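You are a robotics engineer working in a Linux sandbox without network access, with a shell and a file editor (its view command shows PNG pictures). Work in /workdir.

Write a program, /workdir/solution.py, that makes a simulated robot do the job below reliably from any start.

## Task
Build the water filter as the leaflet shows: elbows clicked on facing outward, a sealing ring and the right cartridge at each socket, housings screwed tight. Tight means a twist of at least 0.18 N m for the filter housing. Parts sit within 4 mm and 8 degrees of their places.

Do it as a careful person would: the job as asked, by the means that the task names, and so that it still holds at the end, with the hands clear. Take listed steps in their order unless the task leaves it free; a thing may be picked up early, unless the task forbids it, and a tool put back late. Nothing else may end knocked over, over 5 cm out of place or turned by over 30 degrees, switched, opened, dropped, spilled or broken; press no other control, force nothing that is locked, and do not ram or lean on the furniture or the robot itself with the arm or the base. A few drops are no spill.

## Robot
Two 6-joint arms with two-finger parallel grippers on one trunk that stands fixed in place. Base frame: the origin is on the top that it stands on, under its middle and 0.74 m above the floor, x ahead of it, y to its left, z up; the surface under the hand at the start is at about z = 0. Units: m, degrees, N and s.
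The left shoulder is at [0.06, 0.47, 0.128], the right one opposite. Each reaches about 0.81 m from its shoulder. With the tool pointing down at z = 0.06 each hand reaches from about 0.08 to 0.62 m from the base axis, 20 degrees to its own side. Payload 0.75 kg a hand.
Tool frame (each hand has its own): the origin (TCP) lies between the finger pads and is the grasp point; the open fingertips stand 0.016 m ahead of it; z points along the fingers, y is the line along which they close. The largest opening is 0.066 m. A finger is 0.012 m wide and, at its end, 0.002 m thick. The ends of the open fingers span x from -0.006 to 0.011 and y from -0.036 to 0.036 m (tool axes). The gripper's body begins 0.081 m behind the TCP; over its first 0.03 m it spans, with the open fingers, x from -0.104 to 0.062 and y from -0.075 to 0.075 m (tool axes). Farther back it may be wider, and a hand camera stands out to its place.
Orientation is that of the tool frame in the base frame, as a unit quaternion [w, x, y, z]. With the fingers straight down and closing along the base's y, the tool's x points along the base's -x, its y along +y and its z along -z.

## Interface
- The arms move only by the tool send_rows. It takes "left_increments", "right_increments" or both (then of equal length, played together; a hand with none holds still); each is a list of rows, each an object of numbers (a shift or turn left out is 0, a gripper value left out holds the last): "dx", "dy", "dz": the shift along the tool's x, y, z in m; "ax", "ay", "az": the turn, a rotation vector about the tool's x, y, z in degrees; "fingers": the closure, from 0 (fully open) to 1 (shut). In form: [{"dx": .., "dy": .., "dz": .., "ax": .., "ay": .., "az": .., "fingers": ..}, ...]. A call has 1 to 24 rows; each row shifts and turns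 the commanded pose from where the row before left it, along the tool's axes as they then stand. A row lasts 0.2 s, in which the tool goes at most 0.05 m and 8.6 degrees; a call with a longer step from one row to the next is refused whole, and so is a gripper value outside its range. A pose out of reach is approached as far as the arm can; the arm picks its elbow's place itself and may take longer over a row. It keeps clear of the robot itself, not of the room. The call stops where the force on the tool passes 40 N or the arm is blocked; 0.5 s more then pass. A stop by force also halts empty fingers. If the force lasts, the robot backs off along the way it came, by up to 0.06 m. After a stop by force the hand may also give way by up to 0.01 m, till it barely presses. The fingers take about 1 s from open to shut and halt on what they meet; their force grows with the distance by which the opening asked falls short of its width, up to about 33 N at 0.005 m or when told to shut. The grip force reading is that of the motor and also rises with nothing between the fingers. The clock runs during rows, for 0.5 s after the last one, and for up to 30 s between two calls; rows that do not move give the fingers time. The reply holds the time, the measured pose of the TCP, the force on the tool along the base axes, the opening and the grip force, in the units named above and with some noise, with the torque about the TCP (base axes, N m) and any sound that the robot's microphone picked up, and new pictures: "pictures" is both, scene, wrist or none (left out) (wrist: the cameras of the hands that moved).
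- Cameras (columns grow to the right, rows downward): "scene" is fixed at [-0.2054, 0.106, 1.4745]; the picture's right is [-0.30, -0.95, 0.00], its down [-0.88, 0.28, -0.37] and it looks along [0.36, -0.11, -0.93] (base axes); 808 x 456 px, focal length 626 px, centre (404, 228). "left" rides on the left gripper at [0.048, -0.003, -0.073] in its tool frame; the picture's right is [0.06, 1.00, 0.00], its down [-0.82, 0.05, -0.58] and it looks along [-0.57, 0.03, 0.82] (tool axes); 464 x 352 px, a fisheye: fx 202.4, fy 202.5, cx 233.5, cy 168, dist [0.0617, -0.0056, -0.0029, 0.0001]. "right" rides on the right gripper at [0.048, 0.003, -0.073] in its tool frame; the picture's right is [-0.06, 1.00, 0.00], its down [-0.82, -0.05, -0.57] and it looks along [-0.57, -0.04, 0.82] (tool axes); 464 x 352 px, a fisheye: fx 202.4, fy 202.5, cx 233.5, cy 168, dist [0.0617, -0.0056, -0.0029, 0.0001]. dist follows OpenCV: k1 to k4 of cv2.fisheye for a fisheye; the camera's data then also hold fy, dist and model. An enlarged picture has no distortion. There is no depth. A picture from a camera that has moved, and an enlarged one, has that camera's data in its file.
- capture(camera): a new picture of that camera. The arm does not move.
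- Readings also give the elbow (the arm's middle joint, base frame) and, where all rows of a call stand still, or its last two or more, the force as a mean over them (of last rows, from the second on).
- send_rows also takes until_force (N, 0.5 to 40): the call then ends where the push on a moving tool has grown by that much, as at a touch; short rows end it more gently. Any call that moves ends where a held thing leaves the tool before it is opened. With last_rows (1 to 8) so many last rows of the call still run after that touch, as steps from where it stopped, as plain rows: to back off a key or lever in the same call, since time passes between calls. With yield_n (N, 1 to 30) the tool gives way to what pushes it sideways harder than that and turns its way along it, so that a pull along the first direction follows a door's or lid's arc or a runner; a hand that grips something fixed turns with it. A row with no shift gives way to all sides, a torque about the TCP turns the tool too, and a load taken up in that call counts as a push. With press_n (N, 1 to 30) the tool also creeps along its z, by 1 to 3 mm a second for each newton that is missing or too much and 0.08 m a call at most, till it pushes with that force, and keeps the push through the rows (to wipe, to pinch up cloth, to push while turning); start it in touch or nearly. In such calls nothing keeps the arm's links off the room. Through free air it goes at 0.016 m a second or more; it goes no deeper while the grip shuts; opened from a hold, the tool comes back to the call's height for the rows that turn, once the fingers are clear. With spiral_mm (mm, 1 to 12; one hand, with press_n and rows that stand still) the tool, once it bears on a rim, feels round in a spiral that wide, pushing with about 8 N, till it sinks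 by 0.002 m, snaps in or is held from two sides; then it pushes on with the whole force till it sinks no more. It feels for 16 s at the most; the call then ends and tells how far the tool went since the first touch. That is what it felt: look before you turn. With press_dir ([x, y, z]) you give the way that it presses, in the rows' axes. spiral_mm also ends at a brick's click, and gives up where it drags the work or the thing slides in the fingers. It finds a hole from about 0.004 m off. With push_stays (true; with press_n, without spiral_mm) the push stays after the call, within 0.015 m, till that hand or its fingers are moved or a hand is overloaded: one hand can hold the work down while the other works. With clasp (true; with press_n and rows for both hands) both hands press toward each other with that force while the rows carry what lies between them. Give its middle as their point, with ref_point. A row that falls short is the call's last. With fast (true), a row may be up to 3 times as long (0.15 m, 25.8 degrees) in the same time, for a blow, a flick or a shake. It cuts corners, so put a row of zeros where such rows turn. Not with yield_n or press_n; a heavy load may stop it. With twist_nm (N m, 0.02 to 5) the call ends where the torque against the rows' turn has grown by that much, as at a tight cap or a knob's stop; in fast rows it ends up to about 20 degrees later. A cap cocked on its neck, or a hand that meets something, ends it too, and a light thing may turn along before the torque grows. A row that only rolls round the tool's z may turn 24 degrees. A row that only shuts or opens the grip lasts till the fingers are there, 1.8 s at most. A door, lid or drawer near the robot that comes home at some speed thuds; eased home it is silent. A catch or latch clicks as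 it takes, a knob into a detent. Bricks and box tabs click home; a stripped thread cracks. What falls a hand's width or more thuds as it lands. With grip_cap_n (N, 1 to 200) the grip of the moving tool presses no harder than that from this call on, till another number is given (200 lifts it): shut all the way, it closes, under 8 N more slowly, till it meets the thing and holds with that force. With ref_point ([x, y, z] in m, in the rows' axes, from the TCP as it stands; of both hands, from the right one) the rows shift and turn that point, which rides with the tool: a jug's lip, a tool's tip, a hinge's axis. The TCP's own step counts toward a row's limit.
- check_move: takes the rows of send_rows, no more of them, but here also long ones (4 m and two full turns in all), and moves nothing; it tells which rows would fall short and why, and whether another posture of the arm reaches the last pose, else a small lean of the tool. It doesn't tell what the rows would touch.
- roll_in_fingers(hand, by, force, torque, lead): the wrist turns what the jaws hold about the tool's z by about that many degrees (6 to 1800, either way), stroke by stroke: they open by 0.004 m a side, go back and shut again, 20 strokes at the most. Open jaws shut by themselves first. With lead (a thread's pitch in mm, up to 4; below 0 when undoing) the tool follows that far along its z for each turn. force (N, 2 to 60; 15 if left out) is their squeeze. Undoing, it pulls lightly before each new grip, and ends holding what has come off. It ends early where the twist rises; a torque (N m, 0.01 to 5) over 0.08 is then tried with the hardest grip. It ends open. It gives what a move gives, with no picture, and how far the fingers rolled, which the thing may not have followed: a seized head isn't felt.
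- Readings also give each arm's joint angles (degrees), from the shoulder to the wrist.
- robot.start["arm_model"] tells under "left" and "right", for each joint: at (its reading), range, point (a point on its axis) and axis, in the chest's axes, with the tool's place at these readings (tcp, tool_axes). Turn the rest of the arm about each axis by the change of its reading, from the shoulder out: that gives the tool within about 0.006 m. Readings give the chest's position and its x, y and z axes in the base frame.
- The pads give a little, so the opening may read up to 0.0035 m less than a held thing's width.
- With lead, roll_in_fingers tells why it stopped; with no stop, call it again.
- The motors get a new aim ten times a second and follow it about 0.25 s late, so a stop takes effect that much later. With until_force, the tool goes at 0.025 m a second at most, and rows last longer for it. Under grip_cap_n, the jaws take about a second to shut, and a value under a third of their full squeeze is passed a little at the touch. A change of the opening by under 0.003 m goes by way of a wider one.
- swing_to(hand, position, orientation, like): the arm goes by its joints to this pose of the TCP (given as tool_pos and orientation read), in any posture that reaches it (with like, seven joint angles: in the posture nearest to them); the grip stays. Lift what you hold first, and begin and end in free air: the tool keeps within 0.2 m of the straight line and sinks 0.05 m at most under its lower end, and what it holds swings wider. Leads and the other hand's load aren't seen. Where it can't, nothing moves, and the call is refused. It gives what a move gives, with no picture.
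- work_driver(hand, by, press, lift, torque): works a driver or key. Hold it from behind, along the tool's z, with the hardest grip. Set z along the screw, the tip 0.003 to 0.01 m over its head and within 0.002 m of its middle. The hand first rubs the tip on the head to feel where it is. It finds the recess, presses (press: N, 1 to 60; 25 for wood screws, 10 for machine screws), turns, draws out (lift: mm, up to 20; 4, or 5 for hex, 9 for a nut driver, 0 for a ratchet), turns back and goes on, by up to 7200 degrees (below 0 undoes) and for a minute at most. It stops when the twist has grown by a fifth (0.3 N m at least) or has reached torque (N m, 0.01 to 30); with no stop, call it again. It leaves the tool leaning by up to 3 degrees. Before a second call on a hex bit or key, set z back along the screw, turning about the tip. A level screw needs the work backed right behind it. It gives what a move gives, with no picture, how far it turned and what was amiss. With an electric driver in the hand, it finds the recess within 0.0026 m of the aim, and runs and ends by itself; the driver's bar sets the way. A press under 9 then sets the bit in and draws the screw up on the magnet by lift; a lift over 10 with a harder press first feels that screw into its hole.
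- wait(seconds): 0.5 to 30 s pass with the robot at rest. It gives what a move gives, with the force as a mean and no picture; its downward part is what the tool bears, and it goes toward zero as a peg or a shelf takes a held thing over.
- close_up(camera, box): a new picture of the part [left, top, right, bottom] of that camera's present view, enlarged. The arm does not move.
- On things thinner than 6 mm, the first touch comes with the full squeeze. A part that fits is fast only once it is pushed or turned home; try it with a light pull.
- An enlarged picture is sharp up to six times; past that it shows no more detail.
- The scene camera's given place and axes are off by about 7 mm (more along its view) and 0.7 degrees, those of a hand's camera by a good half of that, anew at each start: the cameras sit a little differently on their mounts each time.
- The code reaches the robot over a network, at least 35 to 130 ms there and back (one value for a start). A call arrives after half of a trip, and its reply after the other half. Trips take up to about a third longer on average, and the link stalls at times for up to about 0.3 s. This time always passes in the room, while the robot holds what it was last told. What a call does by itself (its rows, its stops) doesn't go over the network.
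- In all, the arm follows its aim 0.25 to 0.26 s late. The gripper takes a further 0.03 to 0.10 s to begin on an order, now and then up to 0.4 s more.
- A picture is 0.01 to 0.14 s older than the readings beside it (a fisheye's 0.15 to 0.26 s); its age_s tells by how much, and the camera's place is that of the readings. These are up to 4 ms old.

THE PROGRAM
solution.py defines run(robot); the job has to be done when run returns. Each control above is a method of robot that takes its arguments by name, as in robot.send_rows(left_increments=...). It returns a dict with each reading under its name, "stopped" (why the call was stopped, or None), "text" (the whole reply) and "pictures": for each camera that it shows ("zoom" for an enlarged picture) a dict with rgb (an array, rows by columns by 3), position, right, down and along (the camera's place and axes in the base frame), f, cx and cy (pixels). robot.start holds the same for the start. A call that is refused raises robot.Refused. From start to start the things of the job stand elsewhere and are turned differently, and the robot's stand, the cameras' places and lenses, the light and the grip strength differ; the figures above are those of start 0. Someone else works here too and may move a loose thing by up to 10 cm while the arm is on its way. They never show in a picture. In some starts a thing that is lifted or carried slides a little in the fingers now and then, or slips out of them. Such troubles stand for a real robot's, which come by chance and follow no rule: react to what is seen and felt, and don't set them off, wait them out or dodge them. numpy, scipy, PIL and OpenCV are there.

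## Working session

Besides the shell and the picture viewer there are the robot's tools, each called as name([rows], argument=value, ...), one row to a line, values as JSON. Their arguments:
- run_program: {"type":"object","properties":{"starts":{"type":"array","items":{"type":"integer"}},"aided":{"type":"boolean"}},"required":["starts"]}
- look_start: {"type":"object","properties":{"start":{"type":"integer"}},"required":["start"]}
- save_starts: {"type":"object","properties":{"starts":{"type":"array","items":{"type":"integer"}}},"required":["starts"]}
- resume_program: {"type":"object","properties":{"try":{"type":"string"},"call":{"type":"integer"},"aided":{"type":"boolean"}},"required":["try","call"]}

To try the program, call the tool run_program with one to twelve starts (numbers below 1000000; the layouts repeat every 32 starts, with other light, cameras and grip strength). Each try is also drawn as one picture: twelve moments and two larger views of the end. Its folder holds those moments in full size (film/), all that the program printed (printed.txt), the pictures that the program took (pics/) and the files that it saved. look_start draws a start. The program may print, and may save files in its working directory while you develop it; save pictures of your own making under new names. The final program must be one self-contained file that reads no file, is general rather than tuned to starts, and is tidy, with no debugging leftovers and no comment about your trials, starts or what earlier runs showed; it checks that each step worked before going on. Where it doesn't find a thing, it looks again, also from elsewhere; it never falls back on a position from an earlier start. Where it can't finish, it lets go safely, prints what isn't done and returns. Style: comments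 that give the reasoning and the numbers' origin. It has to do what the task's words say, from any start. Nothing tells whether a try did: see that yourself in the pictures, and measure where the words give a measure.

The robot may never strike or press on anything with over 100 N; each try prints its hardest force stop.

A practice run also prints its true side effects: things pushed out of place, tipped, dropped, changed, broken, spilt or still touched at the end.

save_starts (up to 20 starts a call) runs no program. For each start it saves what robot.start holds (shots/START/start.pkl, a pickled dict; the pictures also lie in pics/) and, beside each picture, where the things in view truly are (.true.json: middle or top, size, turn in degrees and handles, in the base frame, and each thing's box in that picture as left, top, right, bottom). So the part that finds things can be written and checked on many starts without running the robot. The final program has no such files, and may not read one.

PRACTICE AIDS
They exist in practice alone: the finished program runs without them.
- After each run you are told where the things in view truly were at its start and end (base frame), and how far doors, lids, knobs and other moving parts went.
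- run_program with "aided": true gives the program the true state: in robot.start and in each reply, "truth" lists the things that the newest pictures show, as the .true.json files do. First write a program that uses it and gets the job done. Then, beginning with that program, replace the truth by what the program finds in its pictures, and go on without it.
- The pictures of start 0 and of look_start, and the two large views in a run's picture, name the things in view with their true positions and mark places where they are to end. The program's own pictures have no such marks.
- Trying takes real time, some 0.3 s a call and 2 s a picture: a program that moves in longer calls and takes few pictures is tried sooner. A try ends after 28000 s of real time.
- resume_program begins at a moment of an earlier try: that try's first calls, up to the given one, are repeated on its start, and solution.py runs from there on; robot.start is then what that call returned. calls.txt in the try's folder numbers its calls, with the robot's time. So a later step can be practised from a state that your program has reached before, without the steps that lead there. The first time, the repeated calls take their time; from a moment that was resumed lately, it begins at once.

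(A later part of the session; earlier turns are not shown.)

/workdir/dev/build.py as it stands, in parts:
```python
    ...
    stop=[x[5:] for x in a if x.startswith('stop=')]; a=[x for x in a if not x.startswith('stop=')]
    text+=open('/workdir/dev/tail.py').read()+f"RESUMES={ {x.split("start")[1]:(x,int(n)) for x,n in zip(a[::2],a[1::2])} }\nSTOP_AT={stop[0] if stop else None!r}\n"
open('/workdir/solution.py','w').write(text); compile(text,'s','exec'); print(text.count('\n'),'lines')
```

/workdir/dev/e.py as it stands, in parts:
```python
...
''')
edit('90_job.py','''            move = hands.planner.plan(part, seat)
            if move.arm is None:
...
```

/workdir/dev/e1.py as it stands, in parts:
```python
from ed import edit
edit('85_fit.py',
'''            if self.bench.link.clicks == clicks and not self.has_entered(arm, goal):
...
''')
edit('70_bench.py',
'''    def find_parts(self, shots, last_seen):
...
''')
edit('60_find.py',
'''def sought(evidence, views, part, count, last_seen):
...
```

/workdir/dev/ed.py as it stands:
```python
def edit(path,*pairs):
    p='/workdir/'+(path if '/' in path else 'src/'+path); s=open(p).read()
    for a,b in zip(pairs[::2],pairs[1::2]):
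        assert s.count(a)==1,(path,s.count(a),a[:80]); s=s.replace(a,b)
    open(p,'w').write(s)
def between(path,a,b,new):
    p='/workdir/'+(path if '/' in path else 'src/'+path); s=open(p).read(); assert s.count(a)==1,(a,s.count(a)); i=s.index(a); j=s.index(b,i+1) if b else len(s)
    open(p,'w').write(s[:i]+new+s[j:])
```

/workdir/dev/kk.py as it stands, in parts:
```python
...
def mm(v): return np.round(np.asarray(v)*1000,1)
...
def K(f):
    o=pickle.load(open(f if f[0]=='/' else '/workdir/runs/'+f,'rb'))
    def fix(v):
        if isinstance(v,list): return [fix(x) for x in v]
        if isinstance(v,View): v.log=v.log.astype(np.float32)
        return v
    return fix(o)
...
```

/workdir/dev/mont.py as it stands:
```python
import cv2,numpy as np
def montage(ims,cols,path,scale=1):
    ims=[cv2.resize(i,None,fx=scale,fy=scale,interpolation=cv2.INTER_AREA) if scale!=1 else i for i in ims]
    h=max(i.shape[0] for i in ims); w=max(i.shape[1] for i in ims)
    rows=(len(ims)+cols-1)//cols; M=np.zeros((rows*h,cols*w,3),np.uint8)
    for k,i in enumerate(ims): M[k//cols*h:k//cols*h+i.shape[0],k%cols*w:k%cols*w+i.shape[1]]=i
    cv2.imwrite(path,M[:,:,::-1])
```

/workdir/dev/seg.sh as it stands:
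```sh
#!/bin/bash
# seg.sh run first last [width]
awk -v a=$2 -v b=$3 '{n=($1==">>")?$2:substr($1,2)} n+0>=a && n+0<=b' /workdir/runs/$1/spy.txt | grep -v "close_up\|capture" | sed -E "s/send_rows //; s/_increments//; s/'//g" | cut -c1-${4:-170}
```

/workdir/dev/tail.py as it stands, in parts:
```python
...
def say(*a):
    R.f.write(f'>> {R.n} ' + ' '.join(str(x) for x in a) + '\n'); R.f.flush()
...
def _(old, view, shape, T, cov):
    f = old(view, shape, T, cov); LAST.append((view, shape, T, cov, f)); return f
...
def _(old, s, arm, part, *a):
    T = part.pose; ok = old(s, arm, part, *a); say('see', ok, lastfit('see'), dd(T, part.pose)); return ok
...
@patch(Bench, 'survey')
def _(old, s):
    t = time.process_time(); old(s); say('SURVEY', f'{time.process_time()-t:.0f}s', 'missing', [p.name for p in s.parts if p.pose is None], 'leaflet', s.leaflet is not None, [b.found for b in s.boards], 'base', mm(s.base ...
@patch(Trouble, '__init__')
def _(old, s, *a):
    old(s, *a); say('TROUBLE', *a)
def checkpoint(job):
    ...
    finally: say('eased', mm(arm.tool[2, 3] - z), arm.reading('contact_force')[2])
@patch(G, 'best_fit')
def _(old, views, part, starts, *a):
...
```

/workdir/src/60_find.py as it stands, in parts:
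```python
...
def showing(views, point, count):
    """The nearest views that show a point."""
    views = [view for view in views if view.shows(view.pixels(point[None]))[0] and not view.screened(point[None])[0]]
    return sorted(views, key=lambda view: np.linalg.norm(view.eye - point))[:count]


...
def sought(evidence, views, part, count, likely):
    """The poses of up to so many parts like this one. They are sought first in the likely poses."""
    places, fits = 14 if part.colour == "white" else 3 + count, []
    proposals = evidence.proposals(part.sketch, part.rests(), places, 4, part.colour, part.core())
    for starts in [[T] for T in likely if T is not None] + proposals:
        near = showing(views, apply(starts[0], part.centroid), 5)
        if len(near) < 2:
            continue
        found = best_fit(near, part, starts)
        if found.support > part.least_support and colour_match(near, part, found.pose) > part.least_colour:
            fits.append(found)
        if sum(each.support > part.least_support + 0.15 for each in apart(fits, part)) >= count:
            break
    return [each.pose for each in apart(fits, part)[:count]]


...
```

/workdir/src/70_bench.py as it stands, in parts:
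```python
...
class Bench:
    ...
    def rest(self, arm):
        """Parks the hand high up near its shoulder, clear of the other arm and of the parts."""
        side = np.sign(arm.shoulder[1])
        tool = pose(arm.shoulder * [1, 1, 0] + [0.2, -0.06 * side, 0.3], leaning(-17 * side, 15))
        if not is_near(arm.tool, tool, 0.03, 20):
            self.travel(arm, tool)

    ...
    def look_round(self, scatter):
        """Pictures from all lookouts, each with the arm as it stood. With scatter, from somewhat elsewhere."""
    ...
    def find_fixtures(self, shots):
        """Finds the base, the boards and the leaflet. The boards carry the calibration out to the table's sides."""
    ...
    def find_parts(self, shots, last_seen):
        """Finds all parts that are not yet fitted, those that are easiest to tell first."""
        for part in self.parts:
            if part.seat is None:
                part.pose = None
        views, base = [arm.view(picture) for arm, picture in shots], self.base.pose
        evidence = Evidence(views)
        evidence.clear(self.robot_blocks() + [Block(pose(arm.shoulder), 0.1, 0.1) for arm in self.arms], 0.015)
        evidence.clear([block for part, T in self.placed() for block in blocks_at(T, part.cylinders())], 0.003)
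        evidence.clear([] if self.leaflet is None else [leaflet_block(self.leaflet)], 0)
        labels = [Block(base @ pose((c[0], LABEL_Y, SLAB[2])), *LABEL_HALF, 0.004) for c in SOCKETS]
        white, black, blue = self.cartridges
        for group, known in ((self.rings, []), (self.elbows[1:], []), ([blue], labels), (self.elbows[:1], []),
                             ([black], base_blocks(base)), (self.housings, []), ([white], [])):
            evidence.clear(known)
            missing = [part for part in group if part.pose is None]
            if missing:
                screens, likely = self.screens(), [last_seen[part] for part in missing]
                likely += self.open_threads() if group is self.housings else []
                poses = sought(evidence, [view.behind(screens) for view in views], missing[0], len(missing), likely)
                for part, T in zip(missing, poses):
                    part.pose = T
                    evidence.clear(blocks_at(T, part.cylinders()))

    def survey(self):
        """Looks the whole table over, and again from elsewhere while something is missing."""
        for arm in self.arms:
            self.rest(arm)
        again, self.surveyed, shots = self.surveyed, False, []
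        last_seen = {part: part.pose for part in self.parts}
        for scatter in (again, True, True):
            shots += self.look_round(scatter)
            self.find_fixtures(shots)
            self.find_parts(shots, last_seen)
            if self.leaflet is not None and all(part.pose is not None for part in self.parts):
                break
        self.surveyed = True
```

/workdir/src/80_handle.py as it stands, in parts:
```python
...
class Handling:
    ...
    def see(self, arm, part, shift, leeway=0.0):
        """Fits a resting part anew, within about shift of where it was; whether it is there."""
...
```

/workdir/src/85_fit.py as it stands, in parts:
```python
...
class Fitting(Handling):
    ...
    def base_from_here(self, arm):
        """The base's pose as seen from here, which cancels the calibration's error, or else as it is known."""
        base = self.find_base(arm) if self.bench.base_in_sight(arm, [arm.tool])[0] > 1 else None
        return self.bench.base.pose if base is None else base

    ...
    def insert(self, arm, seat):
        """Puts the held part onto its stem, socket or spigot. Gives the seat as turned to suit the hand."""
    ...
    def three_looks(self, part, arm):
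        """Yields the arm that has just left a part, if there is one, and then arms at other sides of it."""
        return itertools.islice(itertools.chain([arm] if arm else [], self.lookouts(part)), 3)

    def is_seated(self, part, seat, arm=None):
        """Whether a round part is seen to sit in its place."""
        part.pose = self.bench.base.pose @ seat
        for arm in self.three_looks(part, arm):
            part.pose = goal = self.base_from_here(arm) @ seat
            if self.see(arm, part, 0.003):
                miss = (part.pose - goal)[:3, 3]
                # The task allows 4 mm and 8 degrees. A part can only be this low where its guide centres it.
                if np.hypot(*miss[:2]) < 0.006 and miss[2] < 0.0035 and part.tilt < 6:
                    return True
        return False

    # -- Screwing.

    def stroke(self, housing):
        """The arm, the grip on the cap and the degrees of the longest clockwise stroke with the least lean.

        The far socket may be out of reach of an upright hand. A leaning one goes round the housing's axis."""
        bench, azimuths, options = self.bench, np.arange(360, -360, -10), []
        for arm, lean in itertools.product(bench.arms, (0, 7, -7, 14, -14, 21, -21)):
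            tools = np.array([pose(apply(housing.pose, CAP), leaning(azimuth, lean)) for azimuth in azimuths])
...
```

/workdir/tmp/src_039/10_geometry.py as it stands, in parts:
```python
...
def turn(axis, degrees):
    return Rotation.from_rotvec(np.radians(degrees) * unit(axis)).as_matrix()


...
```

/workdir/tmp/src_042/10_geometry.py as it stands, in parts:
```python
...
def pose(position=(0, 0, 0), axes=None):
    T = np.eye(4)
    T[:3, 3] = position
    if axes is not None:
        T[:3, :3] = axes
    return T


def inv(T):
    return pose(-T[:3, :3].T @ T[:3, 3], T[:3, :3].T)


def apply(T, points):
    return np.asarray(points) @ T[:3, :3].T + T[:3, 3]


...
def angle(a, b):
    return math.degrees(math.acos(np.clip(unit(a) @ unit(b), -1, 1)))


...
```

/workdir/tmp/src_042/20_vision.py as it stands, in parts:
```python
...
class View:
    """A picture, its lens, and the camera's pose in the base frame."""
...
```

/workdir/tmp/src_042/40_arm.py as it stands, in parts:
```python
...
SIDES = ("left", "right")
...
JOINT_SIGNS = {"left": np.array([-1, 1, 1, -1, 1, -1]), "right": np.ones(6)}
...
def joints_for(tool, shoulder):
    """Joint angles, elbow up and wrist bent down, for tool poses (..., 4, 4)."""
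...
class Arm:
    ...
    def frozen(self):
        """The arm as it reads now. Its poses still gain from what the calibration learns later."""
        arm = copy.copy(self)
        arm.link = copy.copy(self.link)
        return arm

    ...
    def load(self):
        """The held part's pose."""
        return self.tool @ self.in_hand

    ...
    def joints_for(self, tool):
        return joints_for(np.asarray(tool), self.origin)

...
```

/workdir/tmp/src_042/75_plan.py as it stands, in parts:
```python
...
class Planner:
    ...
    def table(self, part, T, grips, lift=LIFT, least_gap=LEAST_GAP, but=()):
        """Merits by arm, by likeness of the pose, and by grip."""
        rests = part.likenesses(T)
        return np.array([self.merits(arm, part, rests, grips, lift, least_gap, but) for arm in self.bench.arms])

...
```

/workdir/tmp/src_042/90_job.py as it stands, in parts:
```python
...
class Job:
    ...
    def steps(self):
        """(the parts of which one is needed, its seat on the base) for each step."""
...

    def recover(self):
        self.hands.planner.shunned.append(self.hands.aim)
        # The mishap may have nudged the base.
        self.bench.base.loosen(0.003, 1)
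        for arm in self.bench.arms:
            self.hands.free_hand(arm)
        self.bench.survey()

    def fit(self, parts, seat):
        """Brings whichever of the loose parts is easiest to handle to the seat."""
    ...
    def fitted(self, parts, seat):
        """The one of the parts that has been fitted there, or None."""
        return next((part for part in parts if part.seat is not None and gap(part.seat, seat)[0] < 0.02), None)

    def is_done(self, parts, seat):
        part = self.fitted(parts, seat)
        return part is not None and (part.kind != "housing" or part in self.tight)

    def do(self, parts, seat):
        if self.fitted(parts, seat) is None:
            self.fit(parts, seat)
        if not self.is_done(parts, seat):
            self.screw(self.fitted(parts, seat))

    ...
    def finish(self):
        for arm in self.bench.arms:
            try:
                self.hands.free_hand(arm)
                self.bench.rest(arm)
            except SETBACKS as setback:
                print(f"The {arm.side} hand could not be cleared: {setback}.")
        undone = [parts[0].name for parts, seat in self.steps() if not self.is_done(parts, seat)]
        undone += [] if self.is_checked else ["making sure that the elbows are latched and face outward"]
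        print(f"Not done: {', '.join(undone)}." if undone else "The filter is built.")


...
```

```bash
cd /workdir/dev; ./seg.sh 043_start72 611 653 200; echo; ./seg.sh 043_start49 775 800 200
```

```text
>> 611 board right None
>> 611 around fil 0.87/0.7 [-1.8  1.  -0.1] fil 0.90/1.0 [-1.8 -0.3  0. ]
>> 611 PLAN filter housing [ 474.3 -336.3   74.6] tilt 0 cost 2.2 right lean 20 grip 20 [  1.3   0.  115.3]  1s
#612 t=960.3 {right: 2, grip_cap_n: 200} [0.4472, -0.2865, 0.2739] F[-3.4, -3.0, -2.4] M[0.06, -0.08, 0.01] w=0.0661 
#613 t=963.5 {right: 13} [0.4558, -0.3352, 0.1803] F[3.7, 0.7, 0.8] M[-0.05, 0.07, -0.01] w=0.0661 
>> 614 see True sup 0.92 n170 [-0.9 -0.   0.4]mm [-0.   0.6 -0. ]deg
#615 t=965.5 {right: 6} [0.4636, -0.3338, 0.1546] F[0.8, 0.1, 0.2] M[-0.1, 0.07, 0.01] w=0.0661 
#616 t=966.5 {right: 2} [0.4663, -0.3343, 0.1517] F[-0.7, -0.9, 0.9] M[0.05, -0.03, 0.0] w=0.0661 
#617 t=967.5 {right: 2} [0.4642, -0.3342, 0.1505] F[4.0, 0.5, -0.9] M[-0.04, -0.09, 0.01] w=0.0661 
>> 618 see True sup 0.94 n187 [ 0.6 -0.1 -0.1]mm [-0.1 -0.1  0. ]deg
#619 t=969.4 {right: 6} [0.474, -0.3315, 0.1339] F[-0.1, -0.5, 1.3] M[-0.04, 0.08, 0.03] w=0.0661 
#620 t=970.6 {right: 3} [0.4736, -0.3318, 0.1285] F[0.9, -0.6, 1.9] M[0.03, 0.12, 0.03] w=0.0661 
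#621 t=972.0 {right: 2, grip_cap_n: 200} [0.4736, -0.3318, 0.1281] F[-1.7, -0.2, 2.8] M[0.16, -0.23, 0.0] w=0.0545 
#622 t=973.6 {right: 5} [0.4724, -0.3322, 0.1367] F[0.5, 0.1, -2.9] M[-0.02, -0.1, 0.02] w=0.0545 
>> 622 eased 8.6 -2.9
#623 t=975.5 {right: 6} [0.4723, -0.3302, 0.1683] F[0.6, 1.1, -2.6] M[0.0, -0.11, 0.04] w=0.0545 
>> 624 held True sup 0.93 n169 tool-in-part [ 0.3 -0.2  0.7] [-0.2  0.   0.1] w 0.0545 foot [  64.9 -313.2   10. ]mm [ -0.5   1.  -41. ]deg
#625 t=978.9 {right: 11} [0.2926, -0.0985, 0.2646] F[-3.1, -3.4, -3.8] M[0.05, -0.08, 0.0] w=0.0545 
>> 626 base sup 1.00 n84 [-0.5 -0.8 -0.2]mm [-0.1  0.1 -0.1]deg local [-0.4 -0.6 -0.2]mm [-0.1  0.1 -0. ]deg
>> 627 held True sup 0.90 n164 tool-in-part [-0.2  0.1  0.1] [ 0.   0.1 -0. ] w 0.0545 foot [-135.9  -77.7  108.6]mm [ -0.5  12.7 -14. ]deg
#628 t=981.2 {right: 7} [0.4107, -0.0206, 0.2865] F[-4.9, -7.3, 10.0] M[-0.13, 0.01, -0.03] w=0.0544 
>> 629 held True sup 0.88 n159 tool-in-part [ 2.1  0.3 -0.5] [  0.9 -10.4  -0.4] w 0.0544 foot [ -6.2 -10.1 127.9]mm [ -5.1   6.3 -15.7]deg
#630 t=983.3 {right: 5} [0.4031, -0.0205, 0.2845] F[0.1, -0.5, 21.0] M[-0.24, 0.12, -0.04] w=0.054 
>> 631 held True sup 0.91 n144 tool-in-part [ 1.4 -0.1  0.6] [-0.6 -8.2  0.5] w 0.054 foot [ -6.8  -7.7 125.5]mm [ -4.5   3.5 -15.5]deg
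#632 t=985.2 {right: 4} [0.405, -0.0202, 0.2831] F[0.3, 0.6, 29.8] M[-0.25, 0.05, -0.05] w=0.0534 
>> 633 held True sup 0.66 n83 tool-in-part [ 6.7  0.2 -7.7] [ -0.3 -11.1   0.3] w 0.0534 foot [ -2.8  -4.1 120.8]mm [ -6.7   5.9 -15.4]deg
#634 t=988.0 {right: 9} [0.3969, -0.0283, 0.2798] F[-2.2, -0.7, 33.6] M[-0.28, 0.01, -0.09] w=0.0534 
>> 634 lower 13 (1) [  2.7   2.5 117.9]mm [ 0.6 -1.2  0.4]deg F [-2.2 -0.7 33.6]
>> 634 TROUBLE something is in the way of the filter housing
>> 634 RECOVER
#635 t=989.0 {left: 2, grip_cap_n: 200} [0.2541, 0.4127, 0.2931] F[0.1, -0.3, 0.4] M[0.0, 0.04, 0.04] w=0.0661 
#636 t=990.0 {left: 2, grip_cap_n: 200} [0.2541, 0.4127, 0.2931] F[0.4, 0.9, 0.1] M[0.0, 0.02, 0.0] w=0.0661 
#637 t=991.7 {right: 5} [0.3953, -0.0288, 0.2796] F[-2.6, -3.6, 17.3] M[0.16, -0.31, 0.04] w=0.0534 
>> 637 eased -0.1 17.3
#638 t=993.9 {right: 8} [0.405, -0.0193, 0.2819] F[-5.7, -6.8, 24.0] M[0.14, -0.29, -0.04] w=0.0534 
#639 t=997.5 {right: 14} [0.1065, -0.1468, 0.1359] F[1.0, 2.7, -0.6] M[-0.01, -0.06, -0.04] w=0.0546 
>> 641 held False sup 0.41 n56 x10 tool-in-part [0. 0. 0.] [0. 0. 0.] w 0.0546 foot [-313.3 -122.7  -20.9]mm [-2.5  5.8 64.4]deg
#642 t=1001.3 {right: 4} [0.116, -0.1381, 0.1279] F[0.3, 0.0, 0.6] M[-0.03, -0.03, 0.06] w=0.0546 
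>> 644 held False sup 0.49 n66 x10 tool-in-part [0. 0. 0.] [0. 0. 0.] w 0.0546 foot [-297.9 -103.4  -28. ]mm [-0.2  0.2 64.2]deg
#645 t=1005.5 {right: 4} [0.1149, -0.1395, 0.1224] F[0.5, 0.6, 0.3] M[-0.04, 0.02, 0.07] w=0.0546 
#646 t=1006.9 {right: 4} [0.1154, -0.1386, 0.1186] F[0.7, 0.4, 1.4] M[-0.05, 0.05, 0.1] w=0.0546 
#647 t=1008.1 {right: 3} [0.1143, -0.1393, 0.1152] F[-0.1, -0.1, 0.8] M[-0.04, 0.04, 0.08] w=0.0546 
>> 647 lower 2 (3) [-1.3  0.4  3.2]mm [0.2 0.1 0.2]deg F [-0.1 -0.1  0.8]
#648 t=1009.9 {right: 6, press_n: 2} [0.1146, -0.139, 0.1094] F[-0.1, -0.3, 0.9] M[0.02, 0.02, 0.09] w=0.0546 
#649 t=1011.1 {right: 2, grip_cap_n: 200} [0.1156, -0.1393, 0.1087] F[-0.4, -0.4, 0.4] M[0.01, 0.06, 0.04] w=0.0661 
#650 t=1012.7 {right: 5} [0.1189, -0.1526, 0.1227] F[0.9, 3.4, -0.2] M[-0.01, -0.04, -0.1] w=0.0661 
#651 t=1014.5 {right: 6} [0.1238, -0.1776, 0.1469] F[1.3, 2.5, 0.0] M[0.0, -0.05, -0.11] w=0.0661 
>> 652 see False sup 0.16 n32 [0. 0. 0.]mm [0. 0. 0.]deg
>> 652 TROUBLE the filter housing did not stay as it was set down
#653 t=1015.9 {right: 2, grip_cap_n: 200} [0.1237, -0.1778, 0.1467] F[1.0, 2.6, -1.0] M[0.02, -0.07, -0.09] w=0.0661 

#775 t=1240.7 {right: 7} [0.3462, -0.0834, 0.2551] F[0.2, 4.9, 20.8] M[-0.1, 0.21, 0.06] w=0.0536 
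>> 777 held True sup 0.72 n91 x10 tool-in-part [ 8.2 -0.1  1.1] [0.5 5.3 0.1] w 0.0536 foot [-74.8 462.9 148.7]mm [  6.7   1.  136.7]deg
#778 t=1244.3 {right: 4} [0.3507, -0.086, 0.2553] F[-1.3, 6.8, 15.4] M[0.17, 0.22, 0.05] w=0.0531 
>> 780 held True sup 0.93 n96 x10 tool-in-part [ 0.3 -0.2 17.4] [-0.7  4.4 -0.1] w 0.0531 foot [-70.7 461.2 165.7]mm [  6.6   0.1 135.9]deg
>> 781 base sup 0.70 n46 None 
#782 t=1249.0 {right: 7} [0.3706, -0.0978, 0.2517] F[1.8, 5.3, 17.7] M[0.17, 0.07, -0.01] w=0.053 
>> 782 lower 13 (1) [ 11.3  -5.2 117.5]mm [ 0.7 -1.5 -1.2]deg F [ 1.8  5.3 17.7]
>> 782 TROUBLE something is in the way of the filter housing
>> 782 RECOVER
#783 t=1250.0 {left: 2, grip_cap_n: 200} [0.2526, 0.4036, 0.2913] F[-0.1, -0.2, 0.1] M[0.02, 0.03, -0.04] w=0.0659 
#784 t=1250.9 {left: 2, grip_cap_n: 200} [0.2526, 0.4036, 0.2913] F[0.5, 0.2, -0.7] M[-0.02, 0.0, 0.02] w=0.0659 
#785 t=1253.0 {right: 5} [0.3761, -0.1027, 0.2337] F[-3.7, -5.0, -3.4] M[0.08, -0.05, 0.02] w=0.0531 
>> 785 eased -15.7 -3.4
#786 t=1255.0 {right: 7} [0.3497, -0.0857, 0.2552] F[1.5, 1.5, -2.0] M[0.0, -0.04, -0.04] w=0.0531 
#787 t=1259.7 {right: 20} [0.5321, -0.5463, 0.1225] F[3.2, -0.7, 0.0] M[-0.04, 0.11, -0.02] w=0.0528 
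>> 789 held False sup 0.59 n33 x10 tool-in-part [0. 0. 0.] [0. 0. 0.] w 0.0528 foot [ 171.8 -448.    -9.6]mm [   0.5    2.1 -120.3]deg
#790 t=1263.5 {right: 3} [0.5315, -0.547, 0.1017] F[1.0, 0.0, 0.3] M[0.07, 0.09, 0.0] w=0.0528 
>> 792 held False sup 0.54 n39 x10 tool-in-part [0. 0. 0.] [0. 0. 0.] w 0.0528 foot [ 172.2 -450.8  -30.5]mm [   0.4    0.4 -120. ]deg
#793 t=1266.9 {right: 4} [0.5317, -0.5479, 0.098] F[0.7, -0.1, 2.0] M[0.03, 0.09, -0.02] w=0.0528 
#794 t=1268.2 {right: 4} [0.5313, -0.5492, 0.092] F[0.9, -0.1, 1.0] M[-0.03, 0.07, 0.01] w=0.0528 
>> 794 lower 2 (2) [-0.2 -1.1  2.8]mm [-0.  -0.1 -0.2]deg F [ 0.9 -0.1  1. ]
#795 t=1270.0 {right: 6, press_n: 2} [0.5317, -0.549, 0.0865] F[-0.4, 0.8, 0.8] M[-0.01, 0.1, 0.01] w=0.0528 
#796 t=1271.2 {right: 2, grip_cap_n: 200} [0.5316, -0.549, 0.0862] F[0.0, 0.5, 0.7] M[0.02, 0.07, -0.04] w=0.0661 
#797 t=1272.7 {right: 5} [0.5336, -0.5465, 0.1046] F[1.5, 0.5, -2.5] M[-0.06, -0.07, -0.01] w=0.0661 
#798 t=1274.7 {right: 7} [0.5381, -0.5412, 0.1402] F[0.7, -0.4, -2.0] M[-0.04, -0.08, 0.02] w=0.0661 
>> 799 see False sup 0.09 n8 [0. 0. 0.]mm [0. 0. 0.]deg
>> 799 TROUBLE the filter housing did not stay as it was set down
#800 t=1276.0 {right: 2, grip_cap_n: 200} [0.5382, -0.5411, 0.141] F[1.2, -0.3, -2.5] M[-0.05, -0.07, 0.01] w=0.0661 
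```

```bash
cd /workdir/dev; cat > e3.py <<'E'
from ed import edit
edit('60_find.py',
'''        near = showing(views, apply(starts[0], part.centroid), 5)
''','''        # The middle of a housing is hidden if a cartridge stands in it.
        near = max((showing(views, apply(starts[0], point), 5) for point in (part.centroid, part.height * Z)), key=len)
''')
E
python3 e3.py; cat kk.py; ls ../runs/043_start40/pics | sed -n 200,215p; ls ../runs/043_start40/ck*; cat "$(ls ../runs/043_start40/pics/*.json | sed -n 200p)"; sed -n 1,60p ../src/20_vision.py
```

```text
from load import *
import types,load
np.set_printoptions(suppress=True,linewidth=200)
m=types.ModuleType('sol'); m.__dict__.update(load.__dict__); sys.modules['sol']=m
def mm(v): return np.round(np.asarray(v)*1000,1)
def dd(A,B):
    d=difference(A,B); R=A[:3,:3]; return f"{mm(R@d[:3])}mm {np.round(np.degrees(R@d[3:]),1)}deg"
def K(f):
    o=pickle.load(open(f if f[0]=='/' else '/workdir/runs/'+f,'rb'))
    def fix(v):
        if isinstance(v,list): return [fix(x) for x in v]
        if isinstance(v,View): v.log=v.log.astype(np.float32)
        return v
    return fix(o)
def marks(view,shape,T,S=2,reach=2):
    im=np.clip(np.exp(view.log)-12,0,255).astype(np.uint8); im[~view.free]=im[~view.free]//2+np.array([0,60,0],np.uint8); im=cv2.resize(im,None,fx=S,fy=S,interpolation=cv2.INTER_CUBIC)
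    e=visible_edges(view,shape,T); px,n,k,_=projected(view,e,T); seen=view.shows(px+np.array([-2,0,2])[:,None,None]*n).all(0)
    sl,off,found=edge_offsets(view,e,T,reach); ok=found&(np.abs(off)<np.maximum(1.2,.0004*np.linalg.norm(sl[:,:3],axis=1)))
    for u,g,f in zip(px[seen],ok,found): cv2.circle(im,tuple(np.rint((u+.5)*S-.5).astype(int).tolist()),1,(0,255,255) if g else (255,0,0) if f else (255,0,255),-1)
    return im
def show(ims,cols=3,scale=1): montage(ims,cols,'/workdir/tmp/a.png',scale)
def pics_at(run,arm,kind='zoom'):
    out=[]; cam=(arm.read_pose@arm.nominal_mount)[:3,3]
    for f in sorted(glob.glob(f'/workdir/runs/{run}/pics/*_{kind}.json')):
        d=json.load(open(f))
        if np.linalg.norm(np.array(d['position'])-cam)<.0025: d['rgb']=cv2.imread(f[:-4]+'png')[:,:,::-1]; out.append(d)
    return out
1132_zoom.png
1134_zoom.json
1134_zoom.png
1137_right.json
1137_right.png
1140_zoom.json
1140_zoom.png
1143_zoom.json
1143_zoom.png
1149_zoom.json
1149_zoom.png
1151_right.json
1151_right.png
1152_zoom.json
1152_zoom.png
1154_zoom.json
../runs/043_start40/ck_1066.pkl
../runs/043_start40/ck_121.pkl
../runs/043_start40/ck_1212.pkl
../runs/043_start40/ck_164.pkl
../runs/043_start40/ck_205.pkl
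../runs/043_start40/ck_248.pkl
../runs/043_start40/ck_283.pkl
../runs/043_start40/ck_324.pkl
../runs/043_start40/ck_368.pkl
../runs/043_start40/ck_434.pkl
../runs/043_start40/ck_474.pkl
../runs/043_start40/ck_627.pkl
../runs/043_start40/ck_75.pkl
../runs/043_start40/ck_771.pkl
../runs/043_start40/ck_918.pkl
{"position": [0.3638, -0.0709, 0.1585], "right": [0.3719, 0.9275, 0.0366], "down": [0.7434, -0.3213, 0.5867], "along": [0.5559, -0.1908, -0.8091], "f": 202.4, "cx": 233.5, "cy": 168.0, "fy": 202.5, "dist": [0.0617, -0.0056, -0.0029, 0.0001], "model": "fisheye", "age_s": 0.181}# ---------------------------------------------------------------------------
# Pictures, and fitting the outline of a known shape to them.
# ---------------------------------------------------------------------------

# Edges are sought in the logarithm of red, green and blue, where a step keeps
# its size under any light and colour cast. Each kind of edge weighs the three
# steps from the shape's inside to its outside; ANY takes a step of any colour.
ANY = np.zeros(3)
DARK_INSIDE = np.array([0.33, 0.34, 0.33])
BLUE_INSIDE = np.array([1.0, 0.0, -1.0])
GREEN_INSIDE = np.array([1.0, -1.3, 0.3])
RED_INSIDE = np.array([-1.0, 1.0, 0.0])
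PALE_ON_WOOD = np.array([1.5, 0.0, -1.5])
# Weaker steps than this are no edges; the pictures' grain makes about half of it.
FAINT = 0.04


class View:
    """A picture, its lens, and the camera's pose in the base frame."""

    def __init__(self, picture, camera_pose=None):
        self.rgb = np.asarray(picture["rgb"])
        u, _, v = np.linalg.svd(np.array([picture[k] for k in ("right", "down", "along")], float).T)
        self.read_pose = pose(picture["position"], u @ v)
        self.pose = self.read_pose if camera_pose is None else camera_pose
        self.focal = np.array([picture["f"], picture.get("fy", picture["f"])], float)
        self.centre = np.array([picture["cx"], picture["cy"]], float) - 0.5
        self.fisheye = picture.get("dist")
        self.size = np.array(self.rgb.shape[1::-1])
        # The 12 keeps the grain of black areas from looking like edges.
        self.log = np.log(self.rgb.astype(np.float32) + 12)
        self.free = np.ones(self.rgb.shape[:2], bool)
        if self.fisheye is not None:
            # The fisheye's picture circle just touches the left and right borders.
            rows, cols = np.indices(self.free.shape)
            self.free = np.hypot(cols - self.size[0] / 2, rows - self.size[1] / 2) < 0.485 * self.size[0]
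        self.screens, self._blurred = [], {}

    @property
    def eye(self):
        return self.pose[:3, 3]

    def _bend(self, t):
        k, s = self.fisheye, t * t
        return 1 + s * (k[0] + s * (k[1] + s * (k[2] + s * k[3])))

    def pixels(self, points):
        """Pixels of points given in the base frame."""
        v = (np.asarray(points) - self.eye) @ self.pose[:3, :3]
        if self.fisheye is None:
            return self.centre + self.focal * v[..., :2] / np.maximum(v[..., 2:], 1e-4)
        r = np.hypot(v[..., 0], v[..., 1]) + 1e-12
        t = np.minimum(np.arctan2(r, v[..., 2]), 1.6)
        return self.centre + self.focal * v[..., :2] * (t * self._bend(t) / r)[..., None]

    def shows(self, pixels, margin=2):
        """Whether pixels lie in the picture and are not hidden."""
        col, row = (pixels[..., 0] + 0.5).astype(int), (pixels[..., 1] + 0.5).astype(int)
        inside = (col >= margin) & (col < self.size[0] - margin) & (row >= margin) & (row < self.size[1] - margin)
        return inside & self.free[row * inside, col * inside]
```

```bash
cd /workdir/dev; cat > rs.py <<'E'
"""re-survey offline: run ck first last"""
from kk import *
import load, sys
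def go(run, ck, first, last):
    job = K(f'{run}/ck_{ck}.pkl'); b = job.bench; shots = []
    for f in sorted(glob.glob(f'/workdir/runs/{run}/pics/*.json')):
        n, side = f.split('/')[-1][:-5].split('_')
        if side not in SIDES or not first <= int(n) <= last: continue
        d = json.load(open(f)); d['rgb'] = cv2.imread(f[:-4] + 'png')[:, :, ::-1]
        arm = b.arms[SIDES.index(side)].frozen(); T = View(d).read_pose @ inv(arm.nominal_mount)
        q = joints_for(T, arm.shoulder) * JOINT_SIGNS[side]
        arm.link.reply = {**arm.link.reply, f'{side}_tool_pos': T[:3, 3], f'{side}_orientation': np.roll(Rotation.from_matrix(T[:3, :3]).as_quat(), 1), f'{side}_joint angles': np.insert(q, 2, 0), f'{side}_grip_width': .066}
        shots.append((arm, d))
    old = load.best_fit
    def bf(views, part, starts, *a):
        f = old(views, part, starts, *a)
        if part.kind == 'housing' and len(starts) == 1: print('  likely', mm(starts[0][:3, 3]), len(views), round(f.support, 2), mm(f.pose[:3, 3]), round(angle(f.pose[:3, 2], Z), 1))
        return f
    g = sought.__globals__; g['best_fit'] = bf
    b.find_parts(shots, {p: None for p in b.parts}); g['best_fit'] = old
    print(run, first, len(shots), [None if p.pose is None else mm(p.middle) for p in b.housings if p.seat is None])
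for a in [('043_start40', 474, 435, 474), ('043_start40', 627, 520, 558), ('043_start40', 627, 559, 593), ('043_start49', 450, 411, 450), ('043_start49', 600, 493, 531), ('043_start49', 600, 567, 600), ('043_start72', 454, 415, 454), ('043_start72', 609, 502, 540), ('043_start72', 609, 541, 575)]: go(*a)
E
cat load.py; python3 rs.py
```

```text
import glob,sys,pickle,json,os
sys.path[:0]=['/workdir/tmp','/workdir/dev']
for f in sorted(glob.glob('/workdir/src/*.py')): exec(compile(open(f).read(),f,'exec'))
from mont import montage
def draw(view,shape,T,im=None,col=(255,0,255),S=2):
    if im is None:
        im=view.rgb.copy(); im[~view.free]=im[~view.free]//2+np.array([0,60,0],np.uint8); im=cv2.resize(im,None,fx=S,fy=S,interpolation=cv2.INTER_CUBIC)
    px,n,k,_=projected(view,visible_edges(view,shape,T),T)
    for u in px:
        if np.abs(u).max()<5000: cv2.circle(im,tuple(np.rint((u+.5)*S-.5).astype(int)),1 if S>1 else 0,col,-1)
    return im
  likely [246.3  34.9  43. ] 4 0.33 [245.1  36.3  42.8] 1.5
  likely [327.2   7.2  43. ] 3 0.32 [324.3   7.2  43.2] 0.9
  likely [408.1 -20.5  43. ] 3 0.33 [401.7 -22.8  39.5] 5.7
043_start40 435 4 [None, None, None]
  likely [328.1   7.   43. ] 3 0.17 [326.9   6.1  40.6] 1.0
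  likely [408.9 -21.   43. ] 2 0.52 [410.2 -21.5  42.5] 0.7
043_start40 520 4 [array([415.7, -25.7,  40.3]), None, None]
  likely [247.3  35.   43. ] 3 0.53 [247.   34.6  42.8] 0.4
  likely [328.1   7.   43. ] 2 0.61 [326.9   5.7  45.8] 1.9
  likely [408.9 -21.   43. ] 2 0.68 [407.9 -25.6  43.8] 1.2
043_start40 559 10 [array([ 516.8, -487. ,   26.1]), array([ 411.8, -224.2,   72.9]), array([408.9, -24.7, 106.3])]
  likely [356.9 -97.4  43. ] 2 0.48 [ 358.5 -101.5   38.3] 0.8
  likely [271.4 -97.7  43. ] 3 0.37 [272.8 -94.   41.4] 2.4
  likely [185.9 -97.9  43. ] 5 0.36 [184.7 -99.3  40.9] 0.5
043_start49 411 5 [None, None, None]
  likely [187.7 -97.4  43. ] 2 0.5 [186.4 -96.5  38.1] 1.0
043_start49 493 2 [array([ 526.3, -420.2,   28.1]), None, None]
  likely [358.7 -97.2  43. ] 5 0.73 [362.1 -96.6  44.6] 0.8
  likely [273.2 -97.3  43. ] 3 0.53 [274.2 -96.3  44.2] 1.4
043_start49 567 15 [array([ 361.7, -508.5,   61.9]), array([ 524.6, -419.1,   25.3]), array([361.9, -97.4, 107.1])]
  likely [244.8  35.6  43. ] 3 0.4 [244.4  35.8  41.4] 0.5
  likely [325.6   7.8  43. ] 3 0.35 [323.2   9.9  44.1] 1.1
  likely [406.5 -20.   43. ] 3 0.42 [402.3 -14.3  40.6] 5.7
043_start72 415 3 [None, None, None]
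  likely [328.2   6.5  43. ] 3 0.22 [327.3   7.7  43. ] 0.4
  likely [408.7 -22.2  43. ] 2 0.6 [408.8 -21.5  39.7] 0.5
043_start72 502 3 [None, None, None]
  likely [247.6  35.1  43. ] 3 0.54 [246.9  35.1  45.4] 0.3
  likely [328.2   6.5  43. ] 2 0.49 [328.2   5.2  45.1] 1.2
  likely [408.7 -22.2  43. ] 2 0.59 [406.2 -22.2  46.8] 0.7
043_start72 541 10 [array([ 515.8, -487.1,   27.2]), array([ 476.9, -336.1,   74. ]), None]
```

```bash
cd /workdir/dev; cp ../tmp/src_042/60_find.py ../tmp/src_042/70_bench.py ../src/; grep -n "TALLEST" ../src/*.py | head -3; cat > e4.py <<'E'
from ed import edit, between
edit('70_bench.py',
'''        """Finds all parts that are not yet fitted, those that are easiest to tell first."""
        for part in self.parts:
            if part.seat is None:
                part.pose = None
''','''        """Finds anew the parts whose last poses are given, those that are easiest to tell first."""
        for part in last_seen:
            part.pose = None
''')
between('70_bench.py', '    def survey(self):', None, '''    def stand_back(self):
        """Parks the arms. Until a survey has ended, they keep above all that may stand on the table."""
        for arm in self.arms:
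            self.rest(arm)
        self.surveyed = False

    def survey(self, known=()):
        """Looks the table over for all loose parts but the known, and again from elsewhere while one is missing."""
        self.stand_back()
        shots, last_seen = [], {part: part.pose for part in self.parts if part.seat is None and part not in known}
        for scatter in (self.leaflet is not None, True, True):
            shots += self.look_round(scatter)
            self.find_fixtures(shots)
            self.find_parts(shots, last_seen)
            if self.leaflet is not None and all(part.pose is not None for part in self.parts):
                break
        self.surveyed = True
''')
between('85_fit.py', '    def is_seated(self', '    # -- Screwing.', '''    def seat_misses(self, part, seat, arm=None):
        """Yields how far a round part is across from its seat and above it, for each look that shows it there."""
        part.pose = self.bench.base.pose @ seat
        for arm in self.three_looks(part, arm):
            part.pose = goal = self.base_from_here(arm) @ seat
            if self.see(arm, part, 0.003):
                miss = (part.pose - goal)[:3, 3]
                yield np.hypot(*miss[:2]), miss[2]

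    def is_seated(self, part, seat, arm=None):
        """The task allows 4 mm and 8 degrees. A part can only be this low where its guide centres it."""
        return any(across < 0.006 and above < 0.0035 and part.tilt < 6
                   for across, above in self.seat_misses(part, seat, arm))

''')
edit('90_job.py',
'''    def recover(self):
''','''    def strays(self):
        """The housing, if any, that has been left on the socket next in turn. Only a close look shows it there."""
        for parts, seat in self.undone()[:1]:
            if parts is self.bench.housings and self.fitted(parts, seat) is None:
                part = next(part for part in parts if part.seat is None)
                last_seen = part.pose
                if any(self.hands.seat_misses(part, seat)):
                    return [part]
                part.pose = last_seen
        return []

    def recover(self):
''',
'''        self.bench.survey()

    def fit(''','''        self.bench.stand_back()
        self.bench.survey(self.strays())

    def fit(''',
'''    def do(self, parts, seat):
''','''    def undone(self):
        return [(parts, seat) for parts, seat in self.steps() if not self.is_done(parts, seat)]

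    def do(self, parts, seat):
''',
'''[parts[0].name for parts, seat in self.steps() if not self.is_done(parts, seat)]
        undone +=''','''[parts[0].name for parts, _ in self.undone()]
        undone +=''')
edit('dev/tail.py', '''def _(old, s):
    t = time.process_time(); old(s); say('SURVEY',''', '''def _(old, s, *a):
    t = time.process_time(); old(s, *a); say('SURVEY', 'known', len(a[0]) if a else 0,''')
E
python3 e4.py; python3 build.py; awk 'length>120' ../src/*.py
```

```text
../src/50_room.py:8:TALLEST = 0.17
../src/50_room.py:167:            low = np.maximum(TALLEST + 0.04 - places[:, 2], 0)
../src/70_bench.py:65:            return blocks + [Block(pose((0.4, 0, 0)), 0.3, 0.7, TALLEST)]
2993 lines
```

```bash
cd /workdir/runs; python3 - <<'E'
import glob,collections
c=collections.defaultdict(list)
for d in sorted(glob.glob('0*_start*')):
    n=int(d[:3]); s=int(d.split('start')[1])
    if n>=35: c[s%32].append(f'{n}:{s}')
for k in range(32): print(k,c[k])
E
```

```text
0 ['42:64']
1 ['35:33', '36:33', '42:65', '43:129', '43:65', '43:97']
2 ['35:34', '42:66']
3 ['40:35', '41:67', '42:99']
4 ['42:68']
5 ['38:37']
6 ['40:38']
7 ['42:71']
8 ['35:40', '43:40', '43:72']
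9 ['38:41', '42:73']
10 ['38:42']
11 ['41:75', '42:107']
12 ['35:44', '37:44', '40:76']
13 ['38:45', '39:45']
14 ['39:46']
15 ['42:79']
16 ['39:48']
17 ['39:49', '43:49']
18 ['40:50', '42:82']
19 ['39:51']
20 ['39:52']
21 ['42:85']
22 ['40:54']
23 ['40:55']
24 ['40:56']
25 ['40:57', '41:89', '42:121']
26 ['39:58']
27 ['39:59']
28 ['40:60']
29 ['40:61']
30 ['40:62']
31 ['40:63']
```

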